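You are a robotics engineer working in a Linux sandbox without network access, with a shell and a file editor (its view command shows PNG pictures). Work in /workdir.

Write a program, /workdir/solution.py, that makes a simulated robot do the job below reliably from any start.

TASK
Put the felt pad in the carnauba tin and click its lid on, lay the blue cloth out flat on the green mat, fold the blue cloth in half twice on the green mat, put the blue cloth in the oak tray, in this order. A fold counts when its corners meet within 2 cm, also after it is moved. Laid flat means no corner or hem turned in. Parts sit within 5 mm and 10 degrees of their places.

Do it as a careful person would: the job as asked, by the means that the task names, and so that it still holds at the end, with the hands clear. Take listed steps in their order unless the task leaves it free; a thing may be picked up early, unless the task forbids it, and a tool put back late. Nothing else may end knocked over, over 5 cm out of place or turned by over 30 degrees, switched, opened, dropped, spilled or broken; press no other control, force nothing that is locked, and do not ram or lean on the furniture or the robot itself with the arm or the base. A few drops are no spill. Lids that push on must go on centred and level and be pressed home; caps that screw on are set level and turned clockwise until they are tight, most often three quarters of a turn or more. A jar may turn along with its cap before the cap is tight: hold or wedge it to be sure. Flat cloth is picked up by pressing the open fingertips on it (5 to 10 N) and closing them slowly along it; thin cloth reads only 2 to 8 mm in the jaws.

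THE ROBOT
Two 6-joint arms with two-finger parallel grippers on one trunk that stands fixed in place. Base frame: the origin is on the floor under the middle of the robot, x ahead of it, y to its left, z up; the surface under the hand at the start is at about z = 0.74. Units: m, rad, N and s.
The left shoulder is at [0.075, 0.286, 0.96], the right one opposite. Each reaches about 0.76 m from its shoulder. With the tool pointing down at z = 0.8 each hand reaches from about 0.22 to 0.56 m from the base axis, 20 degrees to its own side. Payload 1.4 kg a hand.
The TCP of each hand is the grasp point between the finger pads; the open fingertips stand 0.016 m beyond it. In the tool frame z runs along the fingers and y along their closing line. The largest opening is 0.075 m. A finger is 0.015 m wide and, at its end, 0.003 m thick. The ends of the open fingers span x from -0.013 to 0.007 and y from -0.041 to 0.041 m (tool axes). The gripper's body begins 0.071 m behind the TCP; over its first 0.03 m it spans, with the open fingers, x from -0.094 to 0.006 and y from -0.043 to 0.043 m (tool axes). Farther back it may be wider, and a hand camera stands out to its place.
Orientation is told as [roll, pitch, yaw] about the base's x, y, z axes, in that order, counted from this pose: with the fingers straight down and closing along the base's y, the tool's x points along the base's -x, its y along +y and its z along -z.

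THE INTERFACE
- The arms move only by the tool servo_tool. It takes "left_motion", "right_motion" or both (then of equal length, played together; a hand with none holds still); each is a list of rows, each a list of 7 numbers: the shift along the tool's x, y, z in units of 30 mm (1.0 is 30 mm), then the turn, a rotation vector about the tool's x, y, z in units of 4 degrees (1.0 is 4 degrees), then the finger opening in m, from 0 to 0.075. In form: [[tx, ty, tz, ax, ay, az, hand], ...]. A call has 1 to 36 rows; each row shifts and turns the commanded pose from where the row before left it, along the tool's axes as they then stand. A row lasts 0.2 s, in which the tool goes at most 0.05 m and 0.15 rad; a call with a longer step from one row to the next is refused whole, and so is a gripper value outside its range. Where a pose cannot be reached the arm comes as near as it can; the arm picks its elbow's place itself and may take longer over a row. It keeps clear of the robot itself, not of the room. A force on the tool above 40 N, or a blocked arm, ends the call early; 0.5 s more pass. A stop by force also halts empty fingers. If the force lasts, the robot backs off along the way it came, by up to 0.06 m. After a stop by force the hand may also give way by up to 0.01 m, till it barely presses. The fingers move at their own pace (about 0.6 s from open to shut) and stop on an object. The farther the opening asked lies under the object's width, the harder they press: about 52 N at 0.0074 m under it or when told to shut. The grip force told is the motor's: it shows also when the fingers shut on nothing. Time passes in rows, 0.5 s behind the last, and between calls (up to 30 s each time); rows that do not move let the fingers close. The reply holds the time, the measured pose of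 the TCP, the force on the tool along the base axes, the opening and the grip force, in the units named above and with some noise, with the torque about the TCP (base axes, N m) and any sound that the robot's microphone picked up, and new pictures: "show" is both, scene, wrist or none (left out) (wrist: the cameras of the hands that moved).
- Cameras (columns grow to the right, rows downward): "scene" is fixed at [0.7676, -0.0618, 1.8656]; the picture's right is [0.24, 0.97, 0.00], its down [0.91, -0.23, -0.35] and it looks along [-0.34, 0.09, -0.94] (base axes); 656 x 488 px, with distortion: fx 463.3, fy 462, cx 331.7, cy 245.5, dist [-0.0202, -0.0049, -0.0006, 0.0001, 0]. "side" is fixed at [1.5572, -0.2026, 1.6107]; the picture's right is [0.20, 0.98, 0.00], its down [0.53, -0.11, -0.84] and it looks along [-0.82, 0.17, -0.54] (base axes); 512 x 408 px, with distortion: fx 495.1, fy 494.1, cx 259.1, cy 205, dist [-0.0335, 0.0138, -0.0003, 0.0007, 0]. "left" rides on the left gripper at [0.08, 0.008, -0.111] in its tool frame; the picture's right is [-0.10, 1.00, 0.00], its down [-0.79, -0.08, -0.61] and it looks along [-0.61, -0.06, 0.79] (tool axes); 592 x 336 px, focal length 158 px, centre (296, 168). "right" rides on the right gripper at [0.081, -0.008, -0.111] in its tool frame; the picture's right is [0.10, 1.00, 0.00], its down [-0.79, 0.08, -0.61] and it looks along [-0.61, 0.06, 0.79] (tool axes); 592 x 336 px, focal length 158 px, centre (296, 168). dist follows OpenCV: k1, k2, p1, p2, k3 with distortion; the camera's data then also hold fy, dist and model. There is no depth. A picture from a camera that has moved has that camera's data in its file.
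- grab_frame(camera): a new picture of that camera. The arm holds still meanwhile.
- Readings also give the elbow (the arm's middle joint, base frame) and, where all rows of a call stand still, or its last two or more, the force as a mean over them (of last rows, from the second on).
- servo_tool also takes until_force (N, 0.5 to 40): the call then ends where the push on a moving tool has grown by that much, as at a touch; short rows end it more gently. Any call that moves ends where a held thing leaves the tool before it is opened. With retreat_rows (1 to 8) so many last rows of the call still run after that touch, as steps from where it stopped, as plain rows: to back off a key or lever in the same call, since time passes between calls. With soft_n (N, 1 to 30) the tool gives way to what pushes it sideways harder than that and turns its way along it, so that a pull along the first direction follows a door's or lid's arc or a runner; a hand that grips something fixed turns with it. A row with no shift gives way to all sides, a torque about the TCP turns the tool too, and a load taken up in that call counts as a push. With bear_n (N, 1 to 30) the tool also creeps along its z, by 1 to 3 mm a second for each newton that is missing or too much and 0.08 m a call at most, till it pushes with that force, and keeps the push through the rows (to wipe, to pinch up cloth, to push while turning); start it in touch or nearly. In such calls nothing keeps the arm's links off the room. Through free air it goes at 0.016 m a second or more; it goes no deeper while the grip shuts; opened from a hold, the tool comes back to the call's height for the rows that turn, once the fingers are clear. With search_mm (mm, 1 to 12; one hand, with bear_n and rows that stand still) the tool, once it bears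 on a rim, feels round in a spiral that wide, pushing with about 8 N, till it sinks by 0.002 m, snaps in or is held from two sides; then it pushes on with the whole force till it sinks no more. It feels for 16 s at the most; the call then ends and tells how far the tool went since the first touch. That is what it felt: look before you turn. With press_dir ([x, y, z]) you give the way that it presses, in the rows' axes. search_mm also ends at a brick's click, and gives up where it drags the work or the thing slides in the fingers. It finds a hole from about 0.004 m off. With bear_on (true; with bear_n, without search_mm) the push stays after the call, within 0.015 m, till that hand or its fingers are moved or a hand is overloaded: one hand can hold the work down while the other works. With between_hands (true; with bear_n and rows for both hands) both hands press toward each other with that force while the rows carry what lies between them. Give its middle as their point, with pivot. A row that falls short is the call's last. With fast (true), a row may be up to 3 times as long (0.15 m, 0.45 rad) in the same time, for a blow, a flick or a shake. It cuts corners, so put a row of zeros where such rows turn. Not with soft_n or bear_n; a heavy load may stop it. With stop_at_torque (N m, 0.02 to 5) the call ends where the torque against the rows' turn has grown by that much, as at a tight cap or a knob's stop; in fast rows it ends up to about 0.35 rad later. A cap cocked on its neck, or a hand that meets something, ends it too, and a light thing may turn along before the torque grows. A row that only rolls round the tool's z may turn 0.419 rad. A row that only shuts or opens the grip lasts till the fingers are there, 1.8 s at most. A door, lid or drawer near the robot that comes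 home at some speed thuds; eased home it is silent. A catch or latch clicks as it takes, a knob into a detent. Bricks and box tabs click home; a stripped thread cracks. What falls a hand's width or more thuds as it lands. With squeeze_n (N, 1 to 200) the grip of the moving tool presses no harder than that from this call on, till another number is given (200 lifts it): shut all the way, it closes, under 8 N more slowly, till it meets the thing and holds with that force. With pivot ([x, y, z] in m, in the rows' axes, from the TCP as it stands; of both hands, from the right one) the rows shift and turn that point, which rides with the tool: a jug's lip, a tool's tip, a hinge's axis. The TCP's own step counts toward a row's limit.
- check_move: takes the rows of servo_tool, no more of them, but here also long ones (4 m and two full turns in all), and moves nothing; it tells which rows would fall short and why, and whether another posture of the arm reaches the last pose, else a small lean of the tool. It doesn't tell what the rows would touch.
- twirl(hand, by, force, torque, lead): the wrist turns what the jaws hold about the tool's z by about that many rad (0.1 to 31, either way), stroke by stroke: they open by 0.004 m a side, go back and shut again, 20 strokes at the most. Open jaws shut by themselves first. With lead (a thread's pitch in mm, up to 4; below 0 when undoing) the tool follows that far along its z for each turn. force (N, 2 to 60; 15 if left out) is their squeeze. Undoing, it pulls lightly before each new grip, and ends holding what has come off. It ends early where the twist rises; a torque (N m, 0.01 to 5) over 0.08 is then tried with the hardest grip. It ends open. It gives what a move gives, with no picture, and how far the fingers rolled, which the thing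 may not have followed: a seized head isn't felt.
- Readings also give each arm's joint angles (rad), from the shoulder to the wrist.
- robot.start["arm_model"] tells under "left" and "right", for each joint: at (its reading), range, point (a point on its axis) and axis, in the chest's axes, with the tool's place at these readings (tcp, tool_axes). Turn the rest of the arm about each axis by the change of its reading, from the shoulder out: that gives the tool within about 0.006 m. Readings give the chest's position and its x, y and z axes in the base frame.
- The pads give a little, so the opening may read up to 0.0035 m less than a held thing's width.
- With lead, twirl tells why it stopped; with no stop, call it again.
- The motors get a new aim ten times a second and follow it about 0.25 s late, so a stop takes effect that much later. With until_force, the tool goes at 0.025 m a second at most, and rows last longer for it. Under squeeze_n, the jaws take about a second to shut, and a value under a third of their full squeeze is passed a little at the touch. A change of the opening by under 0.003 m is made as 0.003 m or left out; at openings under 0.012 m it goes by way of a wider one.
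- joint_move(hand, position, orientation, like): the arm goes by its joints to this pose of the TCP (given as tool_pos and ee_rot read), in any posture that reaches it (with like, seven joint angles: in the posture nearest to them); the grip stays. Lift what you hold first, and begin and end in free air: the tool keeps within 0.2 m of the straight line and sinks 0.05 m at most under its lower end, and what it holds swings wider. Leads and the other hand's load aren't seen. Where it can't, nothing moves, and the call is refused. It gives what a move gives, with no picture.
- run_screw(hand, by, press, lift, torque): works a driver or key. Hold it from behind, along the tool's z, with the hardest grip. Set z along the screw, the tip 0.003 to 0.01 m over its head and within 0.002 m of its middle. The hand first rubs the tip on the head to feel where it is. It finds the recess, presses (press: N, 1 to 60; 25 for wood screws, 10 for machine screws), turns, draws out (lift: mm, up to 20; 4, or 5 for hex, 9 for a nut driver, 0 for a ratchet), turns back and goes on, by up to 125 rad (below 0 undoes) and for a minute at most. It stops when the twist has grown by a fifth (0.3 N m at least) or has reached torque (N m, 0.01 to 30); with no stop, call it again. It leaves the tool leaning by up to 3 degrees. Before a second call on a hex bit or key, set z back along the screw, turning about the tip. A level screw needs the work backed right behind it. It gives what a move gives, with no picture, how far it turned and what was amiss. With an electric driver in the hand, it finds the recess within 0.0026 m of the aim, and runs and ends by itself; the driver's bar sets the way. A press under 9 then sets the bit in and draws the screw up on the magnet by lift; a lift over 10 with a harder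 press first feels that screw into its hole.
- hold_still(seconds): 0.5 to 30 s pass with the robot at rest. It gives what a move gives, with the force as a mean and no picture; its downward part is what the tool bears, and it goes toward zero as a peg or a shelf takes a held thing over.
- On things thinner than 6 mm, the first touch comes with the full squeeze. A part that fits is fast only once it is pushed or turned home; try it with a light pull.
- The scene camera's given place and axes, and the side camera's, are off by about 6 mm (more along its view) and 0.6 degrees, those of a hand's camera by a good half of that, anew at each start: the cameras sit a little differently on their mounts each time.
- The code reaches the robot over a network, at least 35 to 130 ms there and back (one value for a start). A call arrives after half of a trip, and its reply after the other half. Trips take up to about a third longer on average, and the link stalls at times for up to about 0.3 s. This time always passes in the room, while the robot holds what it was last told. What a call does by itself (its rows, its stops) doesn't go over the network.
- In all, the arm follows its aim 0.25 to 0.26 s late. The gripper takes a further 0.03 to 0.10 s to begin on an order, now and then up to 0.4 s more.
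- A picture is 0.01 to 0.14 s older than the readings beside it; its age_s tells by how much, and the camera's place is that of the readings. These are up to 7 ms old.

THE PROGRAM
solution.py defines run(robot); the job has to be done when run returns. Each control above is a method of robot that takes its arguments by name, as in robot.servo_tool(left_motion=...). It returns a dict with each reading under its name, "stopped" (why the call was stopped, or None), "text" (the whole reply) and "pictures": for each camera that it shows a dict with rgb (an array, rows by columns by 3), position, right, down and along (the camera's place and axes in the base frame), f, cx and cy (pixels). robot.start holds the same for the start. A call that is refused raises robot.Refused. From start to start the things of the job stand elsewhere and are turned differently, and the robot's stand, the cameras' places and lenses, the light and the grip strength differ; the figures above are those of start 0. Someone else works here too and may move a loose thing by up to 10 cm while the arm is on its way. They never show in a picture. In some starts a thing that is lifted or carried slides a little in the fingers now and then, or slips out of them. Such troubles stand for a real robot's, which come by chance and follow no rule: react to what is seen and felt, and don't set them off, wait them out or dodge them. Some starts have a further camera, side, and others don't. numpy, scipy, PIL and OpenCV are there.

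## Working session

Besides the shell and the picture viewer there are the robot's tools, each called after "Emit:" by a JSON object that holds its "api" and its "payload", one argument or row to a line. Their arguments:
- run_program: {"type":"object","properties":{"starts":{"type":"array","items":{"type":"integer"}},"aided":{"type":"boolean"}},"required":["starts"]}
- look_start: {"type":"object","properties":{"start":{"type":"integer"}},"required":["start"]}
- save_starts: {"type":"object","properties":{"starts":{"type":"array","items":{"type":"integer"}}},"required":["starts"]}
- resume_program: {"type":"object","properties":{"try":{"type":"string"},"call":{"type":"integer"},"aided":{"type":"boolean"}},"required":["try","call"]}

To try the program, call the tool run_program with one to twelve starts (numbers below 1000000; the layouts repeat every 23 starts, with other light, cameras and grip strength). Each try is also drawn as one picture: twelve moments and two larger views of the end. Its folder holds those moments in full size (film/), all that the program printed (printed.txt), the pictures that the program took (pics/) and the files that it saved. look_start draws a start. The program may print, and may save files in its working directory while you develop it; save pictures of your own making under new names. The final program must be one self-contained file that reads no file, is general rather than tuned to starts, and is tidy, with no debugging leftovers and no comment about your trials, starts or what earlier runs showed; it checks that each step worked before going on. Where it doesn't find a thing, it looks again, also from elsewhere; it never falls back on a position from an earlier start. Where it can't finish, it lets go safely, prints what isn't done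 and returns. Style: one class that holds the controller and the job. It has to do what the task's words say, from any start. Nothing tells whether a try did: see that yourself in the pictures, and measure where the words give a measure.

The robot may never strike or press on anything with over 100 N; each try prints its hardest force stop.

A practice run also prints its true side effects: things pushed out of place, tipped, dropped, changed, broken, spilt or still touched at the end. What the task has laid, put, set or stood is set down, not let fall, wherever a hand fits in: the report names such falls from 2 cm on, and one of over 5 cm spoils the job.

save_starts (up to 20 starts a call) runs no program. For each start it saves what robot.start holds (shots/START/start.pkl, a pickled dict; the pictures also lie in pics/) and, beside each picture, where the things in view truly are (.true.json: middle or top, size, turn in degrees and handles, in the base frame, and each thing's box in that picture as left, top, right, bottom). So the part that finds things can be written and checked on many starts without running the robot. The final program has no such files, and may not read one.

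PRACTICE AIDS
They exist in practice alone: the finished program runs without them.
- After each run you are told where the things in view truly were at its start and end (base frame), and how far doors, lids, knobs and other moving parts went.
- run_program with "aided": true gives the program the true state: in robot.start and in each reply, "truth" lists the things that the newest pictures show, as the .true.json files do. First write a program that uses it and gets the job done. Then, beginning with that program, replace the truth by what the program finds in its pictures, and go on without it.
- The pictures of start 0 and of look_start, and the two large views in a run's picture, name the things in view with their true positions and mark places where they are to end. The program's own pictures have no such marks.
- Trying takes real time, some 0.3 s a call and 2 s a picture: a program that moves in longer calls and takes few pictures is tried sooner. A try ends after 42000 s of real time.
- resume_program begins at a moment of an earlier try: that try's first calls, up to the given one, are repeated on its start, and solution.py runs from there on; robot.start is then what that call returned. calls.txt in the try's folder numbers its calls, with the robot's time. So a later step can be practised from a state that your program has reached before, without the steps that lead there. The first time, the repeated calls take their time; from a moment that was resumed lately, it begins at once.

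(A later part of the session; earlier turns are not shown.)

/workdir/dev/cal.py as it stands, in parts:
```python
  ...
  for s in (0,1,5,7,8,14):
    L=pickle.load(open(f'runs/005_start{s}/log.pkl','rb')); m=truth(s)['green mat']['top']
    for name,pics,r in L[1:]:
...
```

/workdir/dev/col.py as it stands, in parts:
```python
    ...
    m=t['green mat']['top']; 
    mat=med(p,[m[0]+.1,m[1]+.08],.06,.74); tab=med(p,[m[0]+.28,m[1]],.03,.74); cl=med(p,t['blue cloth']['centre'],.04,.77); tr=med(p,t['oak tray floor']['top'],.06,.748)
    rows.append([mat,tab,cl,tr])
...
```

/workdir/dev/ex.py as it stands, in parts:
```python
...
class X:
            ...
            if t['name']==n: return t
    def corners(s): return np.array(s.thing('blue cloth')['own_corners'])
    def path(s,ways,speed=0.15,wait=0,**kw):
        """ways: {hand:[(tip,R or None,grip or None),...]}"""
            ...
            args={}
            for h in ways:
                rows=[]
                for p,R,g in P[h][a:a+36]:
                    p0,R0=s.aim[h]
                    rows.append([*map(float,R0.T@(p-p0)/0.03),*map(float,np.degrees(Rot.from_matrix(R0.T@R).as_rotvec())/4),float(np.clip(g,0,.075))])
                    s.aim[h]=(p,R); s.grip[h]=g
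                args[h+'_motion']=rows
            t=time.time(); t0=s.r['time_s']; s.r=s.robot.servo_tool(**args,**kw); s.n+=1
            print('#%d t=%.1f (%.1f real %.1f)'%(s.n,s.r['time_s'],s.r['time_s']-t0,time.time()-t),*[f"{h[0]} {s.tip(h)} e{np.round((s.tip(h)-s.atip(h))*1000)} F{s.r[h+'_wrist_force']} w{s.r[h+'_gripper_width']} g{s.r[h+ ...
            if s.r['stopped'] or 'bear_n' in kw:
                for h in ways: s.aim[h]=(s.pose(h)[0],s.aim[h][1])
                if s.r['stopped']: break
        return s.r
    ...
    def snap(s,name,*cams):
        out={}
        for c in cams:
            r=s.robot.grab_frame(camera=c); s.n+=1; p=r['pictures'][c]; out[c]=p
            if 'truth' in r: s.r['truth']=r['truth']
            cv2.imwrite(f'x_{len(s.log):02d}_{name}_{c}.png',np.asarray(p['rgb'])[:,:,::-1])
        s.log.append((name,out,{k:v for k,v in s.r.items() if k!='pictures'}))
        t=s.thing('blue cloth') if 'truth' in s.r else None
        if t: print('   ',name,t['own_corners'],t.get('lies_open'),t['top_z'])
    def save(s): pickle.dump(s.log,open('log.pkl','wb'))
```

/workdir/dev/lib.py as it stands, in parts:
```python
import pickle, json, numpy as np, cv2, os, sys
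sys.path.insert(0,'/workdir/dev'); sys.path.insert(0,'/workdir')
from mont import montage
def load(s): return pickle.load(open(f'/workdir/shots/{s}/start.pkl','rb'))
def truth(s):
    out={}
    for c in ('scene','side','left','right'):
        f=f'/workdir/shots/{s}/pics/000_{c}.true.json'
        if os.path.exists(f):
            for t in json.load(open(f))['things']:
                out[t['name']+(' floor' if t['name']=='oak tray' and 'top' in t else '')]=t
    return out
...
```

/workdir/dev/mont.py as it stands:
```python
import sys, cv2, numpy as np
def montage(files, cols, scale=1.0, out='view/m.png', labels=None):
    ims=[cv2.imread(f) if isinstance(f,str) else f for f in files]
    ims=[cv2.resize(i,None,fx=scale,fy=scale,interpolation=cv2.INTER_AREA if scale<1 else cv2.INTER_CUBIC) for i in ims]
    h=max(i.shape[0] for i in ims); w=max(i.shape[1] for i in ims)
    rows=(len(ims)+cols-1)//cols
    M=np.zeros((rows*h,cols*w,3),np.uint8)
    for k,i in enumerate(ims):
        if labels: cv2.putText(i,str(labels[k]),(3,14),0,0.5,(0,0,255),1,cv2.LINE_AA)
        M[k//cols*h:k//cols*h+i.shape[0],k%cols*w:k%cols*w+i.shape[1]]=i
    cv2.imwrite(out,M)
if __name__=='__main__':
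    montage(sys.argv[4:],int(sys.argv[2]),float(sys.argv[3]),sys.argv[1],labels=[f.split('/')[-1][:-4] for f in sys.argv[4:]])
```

View /workdir/view/m.png

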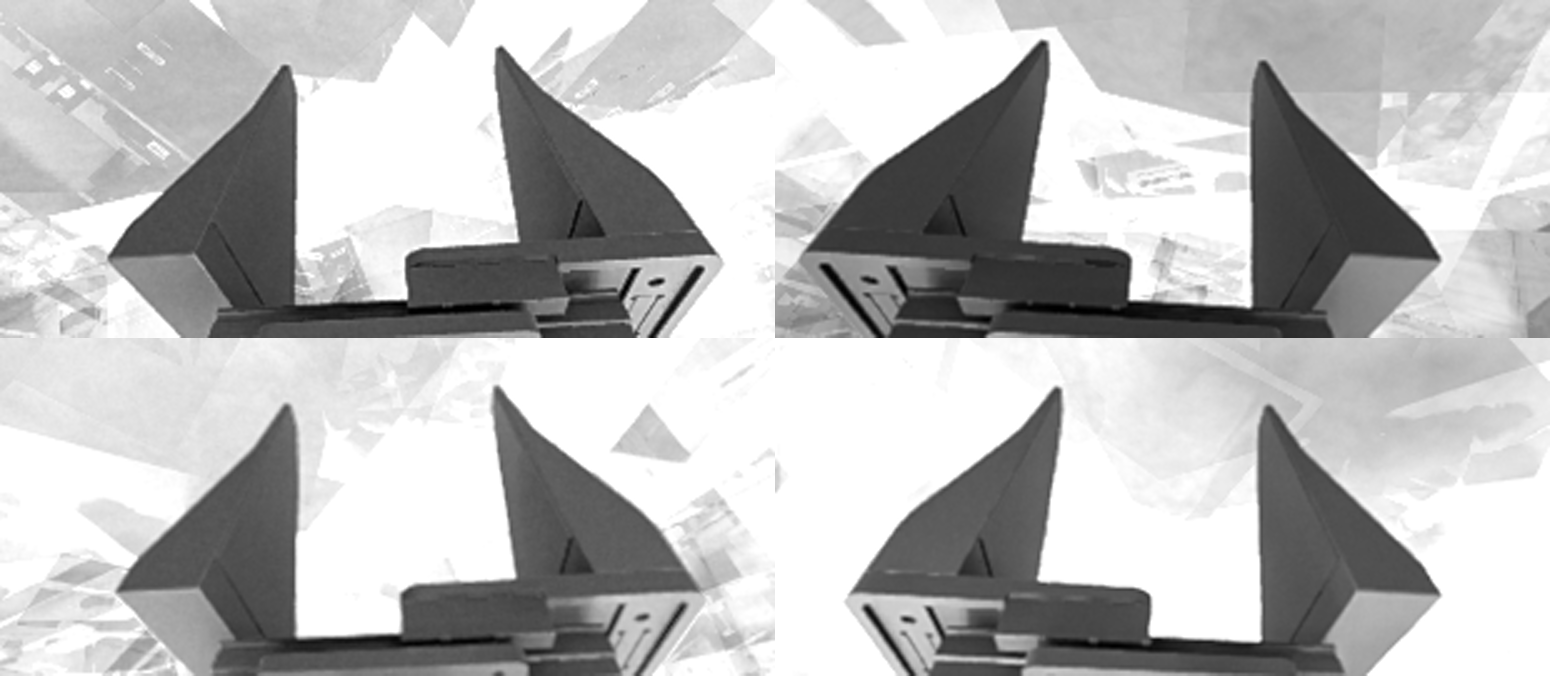

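```bash
mkdir -p /workdir/src; cd /workdir; cat > src/10_head.py <<'E'
"""Packs a waxing kit away: pad into the tin, lid on, cloth laid flat, folded twice, into the tray.

The mat's edges tie the scene camera and both arms into one frame, in which all places are told.
A pose is a 4 x 4 matrix with the tool's axes and the point between the fingertips.
"""
import cv2
import numpy as np
from scipy import ndimage
from scipy.optimize import least_squares
from scipy.spatial.transform import Rotation

# The things of the job (m).
TABLE = 0.74
MAT = 0.44
CLOTH = 0.30
TRAY_FLOOR, TRAY_TOP = TABLE + 0.008, TABLE + 0.032
TRAY_OUTER, TRAY_INNER, TRAY_LEDGE = 0.114, 0.104, 0.198  # from the middle of its well
PAD_RADIUS, PAD_HEIGHT = 0.0205, 0.019
TIN_RADIUS, TIN_HEIGHT = 0.026, 0.042
LID_RADIUS, LID_HEIGHT = 0.0283, 0.023

# The robot.
SIDE = {"left": 1, "right": -1}
OTHER = {"left": "right", "right": "left"}
OPEN = 0.075
ROW_TIME, ROW_SHIFT, ROW_TURN, MOST_ROWS = 0.2, 0.03, np.radians(4), 36
UPPER_ARM, FOREARM, WRIST, ELBOW_SET = 0.264, 0.2522, 0.074, 0.2405
TIP_BEYOND_TCP = 0.016
TIP_FROM_WRIST = np.array([0.0441, 0.0, 0.1664 + TIP_BEYOND_TCP])
OPEN_TIPS = np.array([[0.0058, -0.0395, 0.0], [0.0058, 0.0395, 0.0]])  # as the hand's camera sees them
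JOINTS_LOW = np.array([-1.4, -1.2, 0.75, -1.45, 0.2, -1.95])
JOINTS_HIGH = np.array([1.4, 1.9, 2.9, 1.47, 2.95, 1.95])
FINGERS_DOWN = np.diag([-1.0, 1.0, -1.0])
UP = np.array([0.0, 0.0, 1.0])

# How an arm differs from its readings: joint offsets (6), sag (4), shift and turn of its
# mount (6), shift and turn of its camera (6). What is usual, and the spread about that.
USUAL_ERRORS = np.r_[np.zeros(6), 0.0008, -0.0007, 0.0075, 0.002, 0, 0, 0, 0, -0.019, 0, np.zeros(6)]
ERROR_SPREAD = np.r_[0.015, 0.015, 0.015, 0.05, 0.03, 0.04, 0.0005, 0.001, 0.002, 0.002,
                     0.025, 0.02, 0.006, 0.004, 0.005, 0.01, 0.0025, 0.0025, 0.004, 0.006, 0.006, 0.006]


E
cat > src/20_geom.py <<'E'
# ---------------------------------------------------------------- geometry

def turn(axis, angle):
    """Rotation about the x, y or z axis."""
    i, j = {"x": (1, 2), "y": (2, 0), "z": (0, 1)}[axis]
    matrix = np.eye(3)
    matrix[i, i] = matrix[j, j] = np.cos(angle)
    matrix[j, i], matrix[i, j] = np.sin(angle), -np.sin(angle)
    return matrix


def pose_of(point, axes):
    pose = np.eye(4)
    pose[:3, :3], pose[:3, 3] = axes, point
    return pose


def nudge(values):
    """The pose made by a shift and a rotation vector."""
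    return pose_of(values[:3], cv2.Rodrigues(np.array(values[3:6], float))[0])


def placed(pose, point):
    return pose_of(point, pose[:3, :3])


def shifted(pose, shift):
    return placed(pose, pose[:3, 3] + shift)


def carried(pose, points):
    return np.asarray(points) @ pose[:3, :3].T + pose[:3, 3]


def turn_between(first, second):
    return Rotation.from_matrix(first[:3, :3].T @ second[:3, :3]).as_rotvec()


def blend(first, second, part):
    axes = first[:3, :3] @ cv2.Rodrigues(turn_between(first, second) * part)[0]
    return pose_of(first[:3, 3] * (1 - part) + second[:3, 3] * part, axes)


def at_height(points, height):
    points = np.asarray(points, float)[..., :2]
    return np.concatenate([points, np.full(points.shape[:-1] + (1,), height)], axis=-1)


def length(vectors):
    return np.linalg.norm(vectors, axis=-1)


def unit(vectors):
    return vectors / (length(vectors)[..., None] + 1e-12)


def heading(angle):
    return np.stack([np.cos(angle), np.sin(angle)], axis=-1)


def bearing(vector):
    return np.arctan2(vector[..., 1], vector[..., 0])


def wrapped(angle, period=2 * np.pi):
    return (angle + period / 2) % period - period / 2


def from_frame(frame, points):
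    """Points told in a frame (x, y, yaw) on the table, as places on the table."""
    return np.asarray(points) @ turn("z", frame[2])[:2, :2].T + frame[:2]


def into_frame(frame, points):
    return (np.asarray(points)[..., :2] - frame[:2]) @ turn("z", frame[2])[:2, :2]


def rectangle(frame, size):
    """Corners in the order near right, far right, far left, near left (at yaw 0)."""
    return from_frame(frame, np.array([[-1, -1], [1, -1], [1, 1], [-1, 1]]) * np.asarray(size) / 2)


# ---------------------------------------------------------------- arms

def shoulder(hand):
    return np.array([0.06, 0.3 * SIDE[hand], 0.96])


def arm_pose(hand, joints):
    side = SIDE[hand]
    slopes = np.array([joints[1], joints[1] + joints[2] - ELBOW_SET, joints[1:4].sum()])
    links = np.array([UPPER_ARM, FOREARM, WRIST])
    swing = turn("z", -side * joints[0])
    wrist = swing @ [0.02 + links @ np.sin(slopes), 0, links @ np.cos(slopes)]
    axes = (swing @ turn("y", slopes[2] - np.pi) @ turn("x", side * (joints[4] - np.pi / 2))
            @ turn("z", side * joints[5]) @ FINGERS_DOWN)
    return pose_of(shoulder(hand) + wrist + axes @ TIP_FROM_WRIST, axes)


def arm_joints(hand, pose):
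    side = SIDE[hand]
    wrist = carried(pose, -TIP_FROM_WRIST) - shoulder(hand)
    swing = bearing(wrist)
    axes = turn("z", -swing) @ pose[:3, :3] @ FINGERS_DOWN
    lean = -np.arctan2(axes[0, 2], axes[2, 2])
    tilt = -np.arcsin(np.clip(axes[1, 2], -1, 1))
    roll = np.arctan2(axes[1, 0], axes[1, 1])
    out = length(wrist[:2]) - 0.02 - WRIST * np.sin(lean)
    up = wrist[2] + WRIST * np.cos(lean)
    cosine = (out ** 2 + up ** 2 - UPPER_ARM ** 2 - FOREARM ** 2) / (2 * UPPER_ARM * FOREARM)
    bend = np.arccos(np.clip(cosine, -1, 1))
    lift = np.arctan2(out, up) - np.arctan2(FOREARM * np.sin(bend), UPPER_ARM + FOREARM * np.cos(bend))
    elbow = bend + ELBOW_SET
    return np.array([-side * swing, lift, elbow, np.pi - lean - lift - elbow,
                     np.pi / 2 + side * tilt, side * roll])


def reaches(hand, pose):
    joints = arm_joints(hand, pose)
    return bool((joints > JOINTS_LOW).all() and (joints < JOINTS_HIGH).all())


def true_pose(hand, joints, errors):
    """Where the hand is when its joints read so."""
    wrist_load = 1.3 * np.sin(joints[1:4].sum())
    elbow_load = wrist_load + 5 * np.sin(joints[1] + joints[2] - ELBOW_SET)
    shoulder_load = elbow_load + 8 * np.sin(joints[1])
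    sag = [0, errors[6] * shoulder_load, errors[7] * elbow_load,
           errors[8] * wrist_load + errors[9] * np.tanh(10 * wrist_load), 0, 0]
    pose = shifted(arm_pose(hand, joints + errors[:6] + sag), -shoulder(hand))
    return shifted(nudge(errors[10:16]) @ pose, shoulder(hand))


def outward(hand, point):
    return bearing(np.asarray(point)[:2] - shoulder(hand)[:2])


def leaning(point, yaw, lean):
    """Fingertips level with each other, leaning from straight down toward the heading yaw."""
    return pose_of(point, turn("z", yaw) @ turn("y", -lean) @ FINGERS_DOWN)


E
cat > src/30_vision.py <<'E'
# ---------------------------------------------------------------- pictures

def camera_pose(picture):
    axes = np.array([picture["right"], picture["down"], picture["along"]]).T
    return pose_of(picture["position"], Rotation.from_matrix(axes).as_matrix())


def distorted(view, flat):
    k1, k2, p1, p2, k3 = view["dist"]
    x, y = flat[..., 0], flat[..., 1]
    r2 = x * x + y * y
    scale = 1 + r2 * (k1 + r2 * (k2 + r2 * k3))
    return np.stack([x * scale + 2 * p1 * x * y + p2 * (r2 + 2 * x * x),
                     y * scale + 2 * p2 * x * y + p1 * (r2 + 2 * y * y)], axis=-1)


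def project(view, points):
    local = carried(np.linalg.inv(view["pose"]), points)
    flat = local[..., :2] / np.maximum(local[..., 2:], 1e-3)
    return (distorted(view, flat) if view["dist"].any() else flat) * view["focal"] + view["centre"]


def sight_lines(view, pixels):
    """Rays through the pixels, in the camera's axes."""
    seen = (np.asarray(pixels, float) - view["centre"]) / view["focal"]
    flat = seen.copy()
    for _ in range(4 if view["dist"].any() else 0):
        flat += seen - distorted(view, flat)
    return at_height(flat, 1.0)


def on_plane(view, pixels, height):
    rays = sight_lines(view, pixels) @ view["pose"][:3, :3].T
    origin = view["pose"][:3, 3]
    return (origin + rays * (height - origin[2]) / np.minimum(rays[..., 2:], -1e-3))[..., :2]


def sample(image, pixels):
    """The image at a 2-D array of pixel places; NaN outside of it."""
    return cv2.remap(image.astype(np.float32), pixels.astype(np.float32), None, cv2.INTER_LINEAR,
                     borderMode=cv2.BORDER_CONSTANT, borderValue=(np.nan,) * 4)


def grid(middle, reach, step):
    """A square of places on the table; its rows run with x, its columns with y."""
    line = np.arange(-reach, reach + step / 2, step)
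    return np.stack(np.meshgrid(line, line, indexing="ij"), axis=-1) + np.asarray(middle)[:2]


def pixel_grid(view):
    return np.moveaxis(np.indices(view["rgb"].shape[:2])[::-1], 0, -1)


def chroma(rgb):
    """Logarithms of red and of blue against green."""
    logs = np.log(cv2.GaussianBlur(rgb, (0, 0), 0.7) + 6)
    return logs[..., ::2] - logs[..., 1:2]


def disc(radius):
    return cv2.getStructuringElement(cv2.MORPH_ELLIPSE, (2 * int(radius) + 1,) * 2)


def morph(mask, operation, radius):
    return cv2.morphologyEx(mask.astype(np.uint8), operation, disc(radius)) > 0


def largest_patch(mask):
    labels, count = ndimage.label(mask)
    return labels == 1 + np.bincount(labels.ravel())[1:].argmax() if count else mask


def outlines(mask):
    found = cv2.findContours(mask.astype(np.uint8), cv2.RETR_EXTERNAL, cv2.CHAIN_APPROX_NONE)[0]
    return [line[:, 0].astype(float) for line in sorted(found, key=len, reverse=True)]


def over_bench(view):
    places = on_plane(view, pixel_grid(view), TABLE)
    return (abs(places[..., 0] - 0.52) < 0.36) & (abs(places[..., 1] + 0.08) < 0.55)


def mat_tint(view):
    """The mat's colour in this camera, found as what is greener than the bench; None if unseen."""
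    colours, light, bench = chroma(view["rgb"]), view["rgb"].min(axis=2), over_bench(view)
    if bench.sum() < 2000:
        return None
    white = np.median(colours[bench & (light >= np.percentile(light[bench], 85))], axis=0)
    green = bench & (colours < white - 0.05).all(axis=2) & (light > 40)
    return np.median(colours[green], axis=0) if green.sum() > 1000 else None


def mat_edge(view):
    """Pixels, to a fraction, where the mat borders on the bare bench."""
    green = (length(view["colour"]) < 0.09) & over_bench(view) & (view["grey"] > 40)
    steps = np.arange(-4, 4.01, 0.25)
    found = [np.empty((0, 2))]
    for line in outlines(morph(green, cv2.MORPH_OPEN, 2)):
        if len(line) < 60:
            break
        normal = unit(np.roll(line, -4, axis=0) - np.roll(line, 4, axis=0))[:, ::-1] * [-1, 1]
        across = line[:, None] + steps[:, None] * normal[:, None]
        grey, beyond = sample(view["grey"], across), sample(view["colour"], across)[:, -3]
        dark, bright = grey[:, :5].mean(axis=1), grey[:, -6:].mean(axis=1)
        good = (bright > 1.2 * dark) & (beyond > 0.03).all(axis=1) & np.isfinite(grey).all(axis=1)
        rise = (grey[good] - dark[good, None]) / (bright - dark)[good, None]
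        offset = steps[-1] + 0.125 - 0.25 * np.clip(2 * rise - 0.5, 0, 1).sum(axis=1)
        found.append(line[good] + offset[:, None] * normal[good])
    found = np.concatenate(found)
    return found[::max(1, len(found) // 70)]


def off_mat_edge(pose, rays, mat):
    """By what angle each ray of a camera passes the nearest edge of the mat."""
    corners = carried(np.linalg.inv(pose), at_height(rectangle(mat, MAT), TABLE))
    normals = np.cross(corners, np.roll(corners, -1, axis=0))
    misses = rays @ (normals / length(normals[:, :2])[:, None]).T
    return misses[np.arange(len(rays)), abs(misses).argmin(axis=1)]


def find_mat(view):
    """The mat's frame; None unless enough of its edge shows."""
    edge = on_plane(view, mat_edge(view), TABLE)
    if len(edge) < 40:
        return None
    bounds = np.percentile(edge, [4, 96], axis=0)

    def misfit(frame):
        return abs(into_frame(frame, edge)).max(axis=1) - MAT / 2

    fits = [least_squares(misfit, [*middle, yaw], loss="cauchy", f_scale=0.004)
            for middle in (bounds[0] + MAT / 2, bounds[1] - MAT / 2) for yaw in (-0.4, 0, 0.4)]
    best = min(fits, key=lambda fit: fit.cost)
    return np.r_[best.x[:2], wrapped(best.x[2], np.pi / 2)] if np.median(abs(best.fun)) < 0.006 else None


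def gripper_shape(views, expected):
    """The open gripper's pixels in its own camera, and those of its two fingertips."""
    grey = np.percentile([view["grey"] for view in views], 70, axis=0)
    tips = []
    for column, row in expected.astype(int):
        patch = cv2.resize(grey[row - 16:row + 25, column - 20:column + 21], None, fx=4, fy=4,
                           interpolation=cv2.INTER_CUBIC)
        dark, bright = np.percentile(patch[-20:], 10), np.median(patch[:50])
        rows, columns = np.nonzero(largest_patch(patch < (dark + bright) / 2))
        end = np.array([columns[rows < rows.min() + 6].mean() + 0.5, rows.min()])
        tips.append(end / 4 - 0.5 + [column - 20, row - 16])
    body = largest_patch(morph(grey < 0.6 * dark + 0.4 * bright, cv2.MORPH_OPEN, 1))
    return morph(ndimage.binary_fill_holes(body), cv2.MORPH_DILATE, 4), np.array(tips)


E
cat > src/50_ctrl.py <<'E'
# ---------------------------------------------------------------- controller and job

class Job:
    """Drives both arms and does the job. A step that cannot be finished raises RuntimeError."""

    def __init__(self, robot):
        self.robot = robot
        self.reading = robot.start
        self.aim = {hand: self.read_pose(hand) for hand in SIDE}  # as the arms read it
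        self.opening = {hand: OPEN for hand in SIDE}
        self.errors = {hand: USUAL_ERRORS.copy() for hand in SIDE}
        self.scene_error = np.zeros(6)
        self.tint = {}
        self.gripper = {}
        self.mat = None
        self.tray = None

    # ------------------------------------------------------------ moving

    def read_pose(self, hand):
        axes = Rotation.from_euler("xyz", self.reading[hand + "_ee_rot"]).as_matrix() @ FINGERS_DOWN
        return pose_of(self.reading[hand + "_tool_pos"] + TIP_BEYOND_TCP * axes[:, 2], axes)

    def corrected(self, hand, read):
        return true_pose(hand, arm_joints(hand, read), self.errors[hand])

    def as_read(self, hand, pose):
        """What the arm reads when the hand is truly at this pose."""
        read = pose
        for _ in range(3):
            joints = arm_joints(hand, read)
            read = arm_pose(hand, joints) @ np.linalg.inv(true_pose(hand, joints, self.errors[hand])) @ pose
        return read

    def pose(self, hand):
        return self.corrected(hand, self.read_pose(hand))

    def aimed(self, hand):
        return self.corrected(hand, self.aim[hand])

    def tip(self, hand):
        return self.pose(hand)[:3, 3]

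    def width(self, hand):
        return self.reading[hand + "_gripper_width"]

    def can_reach(self, hand, pose):
        return reaches(hand, self.as_read(hand, pose))

    def reaching(self, hand, point, lean=0.1, yaw=None):
        """A pose at the point that leans by as much more as it takes to get there."""
        yaw = outward(hand, point) if yaw is None else yaw
        for angle in np.arange(lean, 2.0, 0.04):
            pose = leaning(point, yaw, angle)
            if self.can_reach(hand, pose):
                return pose
        return leaning(point, yaw, max(lean, 1.0))

    def play(self, tracks, **options):
        """Sends each hand's list of (pose as read, opening); tells why it stopped early, or None."""
        for first in range(0, len(next(iter(tracks.values()))), MOST_ROWS):
            motions, lines = {}, {}
            for hand, track in tracks.items():
                part = track[first:first + MOST_ROWS]
                lines[hand] = [self.aim[hand]] + [pose for pose, _ in part]
                motions[hand + "_motion"] = [
                    np.r_[(pose[:3, 3] - before[:3, 3]) @ before[:3, :3] / ROW_SHIFT,
                          turn_between(before, pose) / ROW_TURN, np.clip(opening, 0, OPEN)].tolist()
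                    for before, (pose, opening) in zip(lines[hand], part)]
            self.reading = self.robot.servo_tool(**motions, **options)
            stopped = self.reading["stopped"]
            for hand, line in lines.items():
                self.opening[hand] = motions[hand + "_motion"][-1][6]
                self.aim[hand] = self.aim_after_stop(hand, line) if stopped else line[-1]
            if stopped:
                return stopped
        return None

    def aim_after_stop(self, hand, line):
        """A stop leaves the commanded pose on the rows' line, as far along as the hand got."""
        here = self.read_pose(hand)[:3, 3]
        nearest = []
        for first, second in zip(line, line[1:]):
            step = second[:3, 3] - first[:3, 3]
            part = (here - first[:3, 3]) @ step / (step @ step + 1e-12)
            nearest.append(blend(first, second, np.clip(part, 0, 1)))
        return min(nearest, key=lambda pose: length(pose[:3, 3] - here))

    def move(self, ways, speed=0.22, opening=None, rows=1, rest=0, **options):
        """Moves hands together, each straight through its list of poses (None: stay).

        The fingers go to the opening over the first stretch; a stretch has at least so many rows.
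        """
        tracks = {hand: [] for hand in ways}
        now = {hand: (self.aim[hand], self.opening[hand]) for hand in ways}
        for stretch in zip(*ways.values()):
            goals = {hand: now[hand][0] if pose is None else self.as_read(hand, pose)
                     for hand, pose in zip(ways, stretch)}
            count = int(np.ceil(max(
                max(length(goal[:3, 3] - now[hand][0][:3, 3]) / (speed * ROW_TIME),
                    length(turn_between(now[hand][0], goal)) / 0.14, rows)
                for hand, goal in goals.items())))
            for hand, goal in goals.items():
                pose, gap = now[hand]
                change = 0 if opening is None else opening - gap
                tracks[hand] += [(blend(pose, goal, row / count), gap + change * row / count)
                                 for row in range(1, count + 1)]
                now[hand] = tracks[hand][-1]
        return self.play({hand: track + track[-1:] * rest for hand, track in tracks.items()}, **options)

    def go(self, hand, *poses, **options):
        return self.move({hand: poses}, **options)

    def settle(self, goals, within=0.0015, tries=3):
        """Works off what friction and sag leave between free hands and their goals."""
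        for _ in range(tries):
            misses = {hand: goal[:3, 3] - self.tip(hand) for hand, goal in goals.items()}
            misses = {hand: miss for hand, miss in misses.items() if within < length(miss) < 0.03}
            if not misses:
                return
            self.play({hand: [(shifted(self.aim[hand], 0.8 * miss), self.opening[hand])]
                       for hand, miss in misses.items()})

    def travel(self, goals, height=TABLE + 0.11, **options):
        """Takes hands to their goals, crossing the bench at no less than this height."""
        ways = {}
        for hand, goal in goals.items():
            start = self.aimed(hand)
            joints = np.linspace(arm_joints(hand, start), arm_joints(hand, goal), 4)
            way = [start] + [arm_pose(hand, between) for between in joints[1:-1]] + [goal]
            ways[hand] = [shifted(pose, UP * max(0, height - pose[2, 3])) for pose in way] + [goal]
        return self.move(ways, **options)

    def park(self, *hands):
        """Opens the hands and swings them out to the sides, clear of the scene camera's view."""
        goals = {hand: self.reaching(hand, [0.18, 0.55 * SIDE[hand], 0.98]) for hand in hands or SIDE}
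        goals = {hand: goal for hand, goal in goals.items() if length(goal[:3, 3] - self.tip(hand)) > 0.03}
        if goals:
            self.travel(goals, opening=OPEN)

    # ------------------------------------------------------------ looking

    def look(self, camera):
        picture = self.robot.grab_frame(camera=camera)["pictures"][camera]
        rgb = np.asarray(picture["rgb"], np.float32)
        dist = picture.get("dist")
        view = {"rgb": rgb, "grey": rgb.mean(axis=2), "pose": camera_pose(picture),
                "focal": np.array([picture["f"], picture.get("fy") or picture["f"]]),
                "centre": np.array([picture["cx"], picture["cy"]]),
                "dist": np.zeros(5) if dist is None else np.array(dist, float),
                "blind": self.gripper.get(camera, np.zeros(rgb.shape[:2], bool))}
        if camera in SIDE:
            read = self.read_pose(camera)
            view["joints"] = arm_joints(camera, read)
            view["mount"] = np.linalg.inv(read) @ view["pose"]
            view["pose"] = self.pose(camera) @ view["mount"] @ nudge(self.errors[camera][16:])
        else:
            view["pose"] = view["pose"] @ nudge(self.scene_error)
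        if self.tint.get(camera) is None:
            self.tint[camera] = mat_tint(view)
        tint = self.tint[camera]
        view["colour"] = chroma(rgb) - ((-0.15, -0.22) if tint is None else tint)
        view["blue"] = view["colour"][..., 1] - view["colour"][..., 0]
        return view

    def calibrate(self):
        """Finds the mat, then fits the scene camera and both arms to its edges."""
        self.park()
        for _ in range(3):
            view = self.look("scene")
            self.mat = find_mat(view)
            if self.mat is not None:
                break
            self.tint.clear()
        else:
            raise RuntimeError("the green mat was not found")
        self.fit_scene_camera(view)
        views = {hand: [self.look(hand)] for hand in SIDE}
        for ahead, aside, height, twist, lean in ((-0.08, 0.34, 0.13, -0.9, 0.1), (0.06, 0.24, 0.13, -0.3, 0.6),
                                                  (-0.02, 0.16, 0.2, 0.8, 0.3), (-0.11, 0.15, 0.16, 0.0, 0.0),
                                                  (-0.1, 0.26, 0.13, 0.1, 0.6)):
            goals = {}
            for hand, side in SIDE.items():
                point = at_height(from_frame(self.mat, [ahead, aside * side]), TABLE + height)
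                goals[hand] = self.reaching(hand, point, lean, outward(hand, point) + twist * side)
            self.travel(goals, rest=1)
            for hand in SIDE:
                views[hand].append(self.look(hand))
        for hand in SIDE:
            self.fit_arm(hand, views[hand])

    def fit_scene_camera(self, view):
        rays = sight_lines(view, mat_edge(view))
        spread = np.array([0.006, 0.006, 0.012, 0.01, 0.01, 0.01])

        def misfit(error):
            pixels = off_mat_edge(view["pose"] @ nudge(error * spread), rays, self.mat) * view["focal"][0]
            return np.r_[2 * pixels, error]

        self.scene_error = spread * least_squares(misfit, np.zeros(6), loss="soft_l1").x

    def fit_arm(self, hand, views):
        mount = views[0]["mount"]
        self.gripper[hand], tips = gripper_shape(views[1:], project({**views[0], "pose": mount}, OPEN_TIPS))
        sightings = [(view["joints"], sight_lines(view, mat_edge(view))) for view in views]

        def misfit(scaled, tolerance):
            errors = USUAL_ERRORS + ERROR_SPREAD * scaled
            camera = mount @ nudge(errors[16:])
            pixels = views[0]["focal"][0] * np.concatenate(
                [off_mat_edge(true_pose(hand, joints, errors) @ camera, rays, self.mat)
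                 for joints, rays in sightings])
            off_tips = project({**views[0], "pose": camera}, OPEN_TIPS) - tips
            return np.r_[scaled, 3 * off_tips.ravel(), 0.6 * tolerance * np.arctan(pixels / tolerance)]

        scaled = np.zeros(len(USUAL_ERRORS))
        for tolerance in (15, 4, 1.5):
            fit = least_squares(misfit, scaled, args=(tolerance,), ftol=1e-3, max_nfev=15)
            scaled = fit.x
        self.errors[hand] = USUAL_ERRORS + ERROR_SPREAD * scaled
        return np.median(abs(fit.fun[len(scaled):])) / 0.6

E
cat > src/90_tail.py <<'E'

def run(robot):
    Job(robot).run()
E
cat > build.sh <<'E'
#!/bin/bash
cd /workdir; cat src/*.py > job.py; python3 -c "import job"
E
chmod +x build.sh; ./build.sh
cat > dev/harness.py <<'E'
import sys, os, time, pickle, copy, traceback, shutil, re
sys.path[:0]=['/workdir','/workdir/dev']
import job
from job import *
np.set_printoptions(precision=3,suppress=True,linewidth=220)
class Spy:
    def __init__(s,robot): s.r=robot; s.start=robot.start; s.Refused=robot.Refused; s.n=0; s.truth={}; s.take(robot.start); s.job=None; s.states={}; s.t=robot.start.get('time_s',0)
    def take(s,r):
        for t in r.get('truth') or []: s.truth[t['name']+(' floor' if t['name']=='oak tray' and 'top' in t else '')]=t
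    def __getattr__(s,name):
        def f(**kw):
            if s.job: s.states[s.n]={k:(v if k=='gripper' else copy.deepcopy(v)) for k,v in s.job.__dict__.items() if k not in('robot','views')}
            t=time.time(); r=getattr(s.r,name)(**kw); s.n+=1; s.take(r)
            if name=='servo_tool':
                j=s.job; j.reading=r; who=[f.name for f in traceback.extract_stack()[:-1] if f.name not in('play','move','go','travel')][-1]
                extra=[l for l in r['text'].split('\n') if not re.match(r'(left|right)[_ ]|time_s|chest|stopped in',l)]
                print(f"#{s.n} t{r['time_s']:.0f}+{r['time_s']-s.t:.1f} {who}",*[f"{h[0]}{j.tip(h)} F{np.round(r[h+'_wrist_force']).astype(int)} w{r[h+'_gripper_width']*1000:.1f} g{r[h+'_grasp_force']:.0f}" for h in SIDE if h+'_motion' in kw],(r['stopped'] or '')[:75],*extra)
                s.t=r['time_s']
            return r
        return f
class Dev(Job):
    def __init__(s,robot,state=None):
        spy=Spy(robot); s.views=[]
        if state is None: super().__init__(spy)
        else: s.__dict__.update(state); s.robot=spy
        spy.job=s
    def look(s,camera,tag=None):
        v=super().look(camera); tag=tag or traceback.extract_stack()[-2].name
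        name=f'v/{s.robot.n:03d}_{camera}_{tag}.png'; os.makedirs('v',exist_ok=True); cv2.imwrite(name,v['rgb'][:,:,::-1].astype(np.uint8))
        s.views.append(dict({k:x for k,x in v.items() if k not in('rgb','grey','colour','blue')},name=name,n=s.robot.n,camera=camera,tag=tag,tint=s.tint[camera],truth=copy.deepcopy(s.robot.truth),mat=s.mat,tray=s.tray,hands={h:s.pose(h) for h in SIDE},widths={h:s.width(h) for h in SIDE}))
        return v
    def snap(s,tag,*cams):
        for c in cams:
            try: s.look(c,tag)
            except s.robot.Refused: pass
        if 'blue cloth' in s.robot.truth: print('   ',tag,s.corners().round(3).tolist(),s.robot.truth['blue cloth'].get('lies_open'),s.robot.truth['blue cloth']['top_z'])
    def w(s,p): return to_world(s.mat,s.robot.truth,p)
    def corners(s): return s.w(s.robot.truth['blue cloth']['own_corners'])
    def true(s,name): return s.w(s.robot.truth[name]['centre'])
    def fit_arm(s,hand,views):
        t=time.process_time(); r=super().fit_arm(hand,views); print('fit',hand,'px',r,'cpu %.1f'%(time.process_time()-t),((s.errors[hand]-USUAL_ERRORS)/ERROR_SPREAD).round(1)); return r
def to_world(mat,truth,p):
    p=np.array(p,float); m=truth['green mat']['top']; p[...,:2]=from_frame(mat,p[...,:2]-m[:2]); return p
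def start_no(): return int(re.search(r'start(\d+)',os.getcwd()).group(1))
def drive(robot,fn,resume=None,cls=Dev):
    out=sys.stdout; sys.stdout=open('log.txt','w',buffering=1); shutil.copy('/workdir/job.py','job_used.py'); t=time.time()
    j=cls(robot,pickle.load(open(f'/workdir/runs/{resume[0]}/states.pkl','rb'))[resume[1]] if resume else None); msg=None
    if resume: j.robot.n=resume[1]
    try: msg=fn(j)
    except Exception as e: traceback.print_exc(file=sys.stdout); msg='EXC '+repr(e)
    finally:
        j.robot.states[j.robot.n]={k:v for k,v in j.__dict__.items() if k not in('robot','views')}
        pickle.dump(j.views,open('views.pkl','wb')); pickle.dump(j.robot.states,open('states.pkl','wb')); print('RESULT',msg); sys.stdout=out
    print(msg or '','real %.0f cpu %.0f'%(time.time()-t,time.process_time()))
def views(run,pick=lambda v:True):
    for v in pickle.load(open(f'/workdir/runs/{run}/views.pkl','rb')):
        if not pick(v): continue
        v['rgb']=cv2.imread(f'/workdir/runs/{run}/'+v['name'])[:,:,::-1].astype(np.float32); v['grey']=v['rgb'].mean(2)
        v['colour']=chroma(v['rgb'])-(v['tint'] if v['tint'] is not None else (-.15,-.22)); v['blue']=v['colour'][...,1]-v['colour'][...,0]
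        yield v
def top(v,middle,reach,step=0.001,z=TABLE):
    return np.nan_to_num(sample(v['rgb'],project(v,at_height(grid(middle,reach,step),z))))[:,:,::-1].astype(np.uint8).copy()
E
cat > solution.py <<'E'
import sys; sys.path.insert(0,'/workdir/dev')
from harness import *
def exp(j):
    j.calibrate(); j.park(); j.look('scene','tray'); h='right'
    pad,tin,lid=[j.true(n) for n in('felt pad','carnauba wax tin','carnauba tin lid')]
    def common(a,b):
        for lean in np.arange(0.1,1,.03):
            if all(j.can_reach(h,leaning(at_height(p,z),outward(h,p),lean)) for p in(a,b) for z in(.75,.86)): return lean
    def P(p,z): return leaning(at_height(p,z),outward(h,p),lean)
    lean=common(pad,tin); print('lean',lean)
    j.travel({h:P(pad,.84)}); j.look(h,'pad'); pad=j.true('felt pad')
    j.go(h,P(pad,.79)); j.look(h,'pad'); pad=j.true('felt pad'); j.go(h,P(pad,.785)); j.settle({h:P(pad,.785)})
    j.go(h,P(pad,.757),speed=.08); j.settle({h:P(pad,.757)}); print(pad)
    j.go(h,None,opening=0,squeeze_n=15); print(j.robot.truth['felt pad'])
    j.go(h,P(pad,.85)); j.look(h,'held'); print(j.true('felt pad')-j.tip(h),j.robot.truth['felt pad']['tilt'])
    j.go(h,P(tin,.85)); j.look(h,'tin'); tin=j.true('carnauba wax tin'); off=j.true('felt pad')-j.tip(h); print(off)
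    j.go(h,P(tin-off,.808)); j.settle({h:P(tin-off,.808)},.001); j.look(h,'tinlow')
    j.go(h,P(tin-off,.765),until_force=5); j.look(h,'in'); print('in',j.true('felt pad')-tin)
    j.go(h,None,opening=j.width(h)+.006); j.go(h,P(tin-off,.85),speed=.1); j.go(h,None,opening=OPEN); j.look(h,'padin')
    print('pad',j.true('felt pad')-j.true('carnauba wax tin'),j.robot.truth['felt pad'],j.true('carnauba wax tin')-tin)
    lean=common(lid,tin); print('lean',lean)
    j.travel({h:P(lid,.84)}); j.look(h,'lid'); lid=j.true('carnauba tin lid')
    j.go(h,P(lid,.80)); j.look(h,'lid'); lid=j.true('carnauba tin lid'); j.go(h,P(lid,.795)); j.settle({h:P(lid,.795)})
    j.go(h,P(lid,.759),speed=.08); j.settle({h:P(lid,.759)})
    j.go(h,None,opening=0,squeeze_n=30)
    j.go(h,P(lid,.86)); j.look(h,'heldlid'); print(j.true('carnauba tin lid')-j.tip(h),j.robot.truth['carnauba tin lid']['tilt'])
    j.go(h,P(tin,.86)); j.look(h,'tin2'); j.look('side','tin2'); tin=j.true('carnauba wax tin'); off=j.true('carnauba tin lid')-j.tip(h); print(off)
    j.go(h,P(tin-off,.812)); j.settle({h:P(tin-off,.812)},.001); j.look(h,'tin2low')
    j.go(h,P(tin-off,.77),until_force=6); j.look(h,'on'); print('on',j.true('carnauba tin lid')-tin,j.robot.truth['carnauba tin lid']['tilt'])
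    j.go(h,None,rows=10,bear_n=28,press_dir=(-j.pose(h)[2,:3]).tolist()); j.look(h,'pressed'); print('pressed',j.true('carnauba tin lid')-tin,j.robot.truth['carnauba tin lid']['tilt'],[k for k in j.reading if not k.startswith(('left','right'))])
    j.go(h,None,opening=OPEN); j.go(h,P(tin-off,.85)); j.look(h,'closed'); print('aim off',j.aimed(h)[:3,3]-j.tip(h))
    j.park(); j.look('scene','end')
def run(robot): drive(robot,exp)
E
```

```text
(no output)
```

Emit:
{"api": "run_program", "payload": {
  "starts": [0,2,5,7],
  "aided": true
}}

```text
start 0: the program ran to its end; ended at 88 s after 76 calls; force stops 0; side effects: carnauba tin tipped; picture: runs/006_start0/film.png
truly, at the start (base frame, m): felt pad middle [0.379, -0.412, 0.757], turned 95.0 degrees; carnauba tin lid middle [0.506, -0.334, 0.765], turned 5.0 degrees; blue cloth middle [0.497, 0.381, 0.759], its own corners [[0.464, 0.439, 0.741], [0.408, 0.352, 0.753], [0.602, 0.358, 0.741], [0.563, 0.501, 0.741]], 25% lying open; green mat top [0.47, 0.02, 0.74], turned -90.0 degrees; oak tray top [0.355, -0.394, 0.748], turned 95.0 degrees; oak tray middle [0.397, -0.39, 0.756], turned 95.0 degrees; carnauba wax tin middle [0.515, -0.429, 0.769], turned 95.0 degrees
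truly, at the end (base frame, m): felt pad middle [0.41, -0.543, 0.768], turned 174.0 degrees; carnauba tin lid middle [0.407, -0.45, 0.764], turned 27.0 degrees; blue cloth middle [0.497, 0.381, 0.759], its own corners [[0.464, 0.439, 0.741], [0.408, 0.352, 0.753], [0.602, 0.358, 0.741], [0.563, 0.501, 0.741]], 25% lying open; green mat top [0.47, 0.02, 0.74], turned -90.0 degrees; oak tray top [0.244, -0.469, 0.746], turned 77.0 degrees; oak tray middle [0.284, -0.479, 0.755], turned 77.0 degrees; carnauba wax tin middle [0.427, -0.465, 0.797], turned 62.0 degrees
 real 107 cpu 3

start 2: the program ran to its end; ended at 80 s after 74 calls; force stops 2, the hardest at 43 N; side effects: none; picture: runs/006_start2/film.png
truly, at the start (base frame, m): felt pad middle [0.4, -0.487, 0.757], turned -152.0 degrees; carnauba tin lid middle [0.28, -0.398, 0.765], turned 118.0 degrees; blue cloth middle [0.446, 0.201, 0.76], its own corners [[0.408, 0.254, 0.741], [0.347, 0.184, 0.757], [0.532, 0.161, 0.741], [0.526, 0.308, 0.741]], 24% lying open; green mat top [0.42, -0.18, 0.74], turned -90.0 degrees; oak tray top [0.392, -0.515, 0.748], turned -152.0 degrees; carnauba wax tin middle [0.364, -0.354, 0.769], turned -152.0 degrees; oak tray middle [0.373, -0.478, 0.756], turned -152.0 degrees
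truly, at the end (base frame, m): felt pad middle [0.366, -0.347, 0.757], turned -132.0 degrees; carnauba tin lid middle [0.28, -0.398, 0.765], turned 118.0 degrees; blue cloth middle [0.446, 0.201, 0.76], its own corners [[0.408, 0.254, 0.741], [0.347, 0.184, 0.757], [0.532, 0.161, 0.741], [0.526, 0.308, 0.741]], 24% lying open; green mat top [0.42, -0.18, 0.74], turned -90.0 degrees; oak tray top [0.392, -0.515, 0.748], turned -152.0 degrees; carnauba wax tin middle [0.279, -0.396, 0.792], turned -166.0 degrees; oak tray middle [0.373, -0.478, 0.756], turned -152.0 degrees
 real 91 cpu 3

start 5: the program ran to its end; ended at 80 s after 72 calls; force stops 0; side effects: none; picture: runs/006_start5/film.png
truly, at the start (base frame, m): felt pad middle [0.456, -0.479, 0.757], turned -21.0 degrees; carnauba tin lid middle [0.469, -0.628, 0.765], turned -111.0 degrees; blue cloth middle [0.556, 0.204, 0.76], its own corners [[0.527, 0.264, 0.741], [0.475, 0.183, 0.753], [0.625, 0.195, 0.741], [0.6, 0.32, 0.741]], 22% lying open; green mat top [0.52, -0.13, 0.74], turned -90.0 degrees; oak tray top [0.483, -0.466, 0.748], turned -21.0 degrees; carnauba wax tin middle [0.38, -0.594, 0.769], turned -21.0 degrees; oak tray middle [0.468, -0.505, 0.756], turned -21.0 degrees
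truly, at the end (base frame, m): felt pad middle [0.39, -0.604, 0.764], turned -42.0 degrees; carnauba tin lid middle [0.471, -0.627, 0.765], turned -111.0 degrees; blue cloth middle [0.556, 0.204, 0.76], its own corners [[0.527, 0.264, 0.741], [0.475, 0.183, 0.753], [0.625, 0.195, 0.741], [0.6, 0.32, 0.741]], 22% lying open; green mat top [0.52, -0.13, 0.74], turned -90.0 degrees; oak tray top [0.485, -0.465, 0.748], turned -21.0 degrees; oak tray middle [0.47, -0.504, 0.756], turned -21.0 degrees; carnauba wax tin middle [0.474, -0.632, 0.792], turned -16.0 degrees
 real 90 cpu 3

start 7: the program ran to its end; ended at 91 s after 77 calls; force stops 0; side effects: none; picture: runs/006_start7/film.png
truly, at the start (base frame, m): felt pad middle [0.443, -0.473, 0.757], turned 91.0 degrees; carnauba tin lid middle [0.576, -0.406, 0.765], turned 1.0 degrees; blue cloth middle [0.496, 0.241, 0.758], its own corners [[0.444, 0.27, 0.741], [0.416, 0.173, 0.75], [0.589, 0.243, 0.743], [0.544, 0.37, 0.741]], 26% lying open; green mat top [0.47, -0.08, 0.74], turned -90.0 degrees; oak tray top [0.421, -0.454, 0.748], turned 91.0 degrees; oak tray middle [0.463, -0.453, 0.756], turned 91.0 degrees; carnauba wax tin middle [0.578, -0.501, 0.769], turned 91.0 degrees
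truly, at the end (base frame, m): felt pad middle [0.632, -0.508, 0.759], turned 93.0 degrees; carnauba tin lid middle [0.576, -0.406, 0.765], turned 1.0 degrees; blue cloth middle [0.496, 0.241, 0.758], its own corners [[0.444, 0.27, 0.741], [0.416, 0.173, 0.75], [0.589, 0.243, 0.743], [0.544, 0.37, 0.741]], 26% lying open; green mat top [0.47, -0.08, 0.74], turned -90.0 degrees; oak tray top [0.421, -0.454, 0.748], turned 91.0 degrees; oak tray middle [0.463, -0.453, 0.756], turned 91.0 degrees
 real 108 cpu 3
```

```bash
cd /workdir; grep -v calibrate runs/006_start5/log.txt | cut -c1-200 | head -32; grep -E '^fit|^in|^pad|^\[' runs/006_start[027]/log.txt | cut -c10-130;  P=runs/006_start5/v; python3 - <<'E'
import sys,glob; sys.path.insert(0,'dev')
from mont import *
fs=[f for s in (5,7) for f in sorted(glob.glob(f'runs/006_start{s}/v/*right*')) if any(f.endswith('_'+t+'.png') for t in('held','tin','tinlow','in','padin'))]
montage([cv2.imread(f)[70:220,210:370] for f in fs],5,2,'view/m.png',labels=[f.split('/')[-1] for f in fs])
E
```

```text
#1 t4+4.2 park l[0.18  0.551 0.981] F[0 0 0] w75.0 g0 r[ 0.181 -0.55   0.98 ] F[ 0  1 -1] w75.0 g0 
fit left px 0.1756900311721737 cpu 0.3 [ 0.   0.7  1.2 -0.4  0.1 -0.6  0.4  0.3  0.1  0.  -0.2 -0.4  1.   0.3 -0.5 -0.   0.7  0.1  1.2  0.4 -0.7 -1.3]
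fit right px 0.1684810468255816 cpu 0.3 [ 0.1 -0.1  0.5 -1.5  0.5  0.7  0.7  0.2 -0.3 -0.4 -0.9 -0.5 -0.1  1.2 -0.   0.1  1.5  0.4  1.4 -1.4  2.   1.5]
#20 t26+4.6 park l[0.18  0.551 0.98 ] F[-1  0 -1] w75.0 g0 r[ 0.18 -0.55  0.98] F[ 0  1 -1] w75.0 g0 
lean 0.1
#22 t29+3.1 exp r[ 0.45  -0.489  0.843] F[ 3 -1  0] w75.0 g0 
#24 t30+1.1 exp r[ 0.452 -0.49   0.793] F[ 0 -1  1] w75.0 g0 
#26 t31+0.9 exp r[ 0.451 -0.49   0.788] F[-1  0  1] w75.0 g0 
#27 t32+0.8 settle r[ 0.45  -0.489  0.785] F[0 0 2] w75.0 g0 
#28 t33+1.0 exp r[ 0.451 -0.489  0.76 ] F[0 0 0] w75.0 g0 
#29 t34+0.8 settle r[ 0.45  -0.489  0.757] F[ 0 -1  0] w75.0 g0 
[ 0.45  -0.489  0.757]
#30 t37+3.4 exp r[ 0.449 -0.488  0.755] F[0 0 0] w35.0 g9 
{'name': 'felt pad', 'centre': [0.456, -0.478, 0.758], 'size': [0.041, 0.041, 0.019], 'yaw': -21.0, 'tilt': 0, 'foot_top_z': [0.748, 0.767]}
#31 t38+1.2 exp r[ 0.448 -0.489  0.845] F[-2  0 -1] w35.0 g10 
[0.    0.001 0.003] 1
#33 t40+1.5 exp r[ 0.373 -0.604  0.852] F[ 0 -1  0] w35.0 g10 
[ 0.    -0.001  0.003]
#35 t41+0.9 exp r[ 0.373 -0.605  0.811] F[1 1 0] w35.0 g10 
#36 t42+0.8 settle r[ 0.372 -0.604  0.808] F[0 0 0] w35.0 g10 
#38 t44+2.5 exp r[ 0.372 -0.603  0.78 ] F[-2  2  0] w34.2 g13 stopped in row 1 (right hand): the force on the tool changed by as much as 
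in [-0.001  0.     0.015]
#40 t50+5.7 exp r[ 0.372 -0.603  0.781] F[-2  0 -1] w35.0 g0 
#41 t51+1.4 exp r[ 0.371 -0.602  0.843] F[ 0  0 -1] w35.0 g0 
#42 t57+5.6 exp r[ 0.371 -0.602  0.844] F[ 0  1 -1] w35.0 g0 
pad [0.    0.001 0.015] {'name': 'felt pad', 'centre': [0.379, -0.593, 0.847], 'size': [0.041, 0.041, 0.019], 'yaw': -39.0, 'tilt': 1, 'foot_top_z': [0.837, 0.857]} [-0.001  0.     0.063]
lean 0.33999999999999997
#44 t58+1.7 exp r[ 0.464 -0.641  0.843] F[0 0 0] w35.0 g0 
#46 t59+1.0 exp r[ 0.467 -0.642  0.808] F[-2  2  4] w35.0 g0 
#48 t60+0.9 exp r[ 0.467 -0.643  0.808] F[ 0 -1  6] w35.0 g0 
#49 t61+0.8 settle r[ 0.466 -0.642  0.809] F[ 1 -2 10] w35.0 g0 
#50 t62+0.8 settle r[ 0.466 -0.642  0.808] F[-3  2 11] w35.0 g0 
start0/log.txt:fit left px 0.15900319705717442 cpu 0.3 [-0.5  0.4 -0.3  0.  -0.9 -0.7  0.9  0.  -0.1 -0.5 -0.4 -0.7 -0.4 
start0/log.txt:fit right px 0.154610511917999 cpu 0.3 [-0.5  0.8  0.4  0.5  0.1 -1.7  0.5  0.  -0.4 -0.6 -0.2 -0.5  0.1 -
start0/log.txt:[ 0.365 -0.427  0.757]
start0/log.txt:[-0.     0.     0.002] 1
start0/log.txt:[0.    0.    0.004]
start0/log.txt:in [ 0.002 -0.001  0.016]
start0/log.txt:pad [0.    0.    0.014] {'name': 'felt pad', 'centre': [0.517, -0.43, 0.845], 'size': [0.041, 0.041, 0.019
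start0/log.txt:[-0.    -0.    -0.094] 0
start0/log.txt:[-0.01   0.096 -0.097]
start2/log.txt:fit left px 2.3161703272489276 cpu 0.6 [ 0.1 -0.1 -0.1 -0.3 -0.3  0.2 -0.  -0.  -0.  -0.   0.7 -0.   0.   
start2/log.txt:fit right px 0.1284284457654063 cpu 0.3 [-0.   0.2 -0.  -0.3  0.6  1.2  0.4 -0.1 -0.5 -1.2 -0.5 -0.1 -0.4 
start2/log.txt:[ 0.393 -0.49   0.757]
start2/log.txt:[ 0.001 -0.001  0.003] 1
start2/log.txt:[ 0.001 -0.001  0.003]
start2/log.txt:in [ 0.001 -0.     0.016]
start2/log.txt:pad [ 0.001 -0.     0.009] {'name': 'felt pad', 'centre': [0.364, -0.354, 0.843], 'size': [0.041, 0.041, 0
start2/log.txt:[-0.001 -0.004 -0.117] 0
start2/log.txt:[-0.085 -0.047 -0.12 ]
start7/log.txt:fit left px 0.1618969936491832 cpu 0.3 [-0.9  1.   1.1  0.7 -1.1 -0.5  0.2  0.5  0.6  1.   0.3  0.4  0.7  
start7/log.txt:fit right px 0.17722783711624943 cpu 0.3 [ 0.2  0.3  0.4 -2.1 -0.  -0.5  0.7  0.  -0.4 -1.  -1.   0.3  0.1
start7/log.txt:[ 0.444 -0.465  0.757]
start7/log.txt:[ 0.002 -0.     0.001] 0
start7/log.txt:[ 0.012 -0.001 -0.007]
start7/log.txt:in [ 0.003 -0.001  0.012]
start7/log.txt:pad [ 0.003 -0.001  0.012] {'name': 'felt pad', 'centre': [0.581, -0.501, 0.841], 'size': [0.041, 0.041, 0
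start7/log.txt:[-0.009  0.001 -0.094] 0
start7/log.txt:[-0.01   0.096 -0.097]
```

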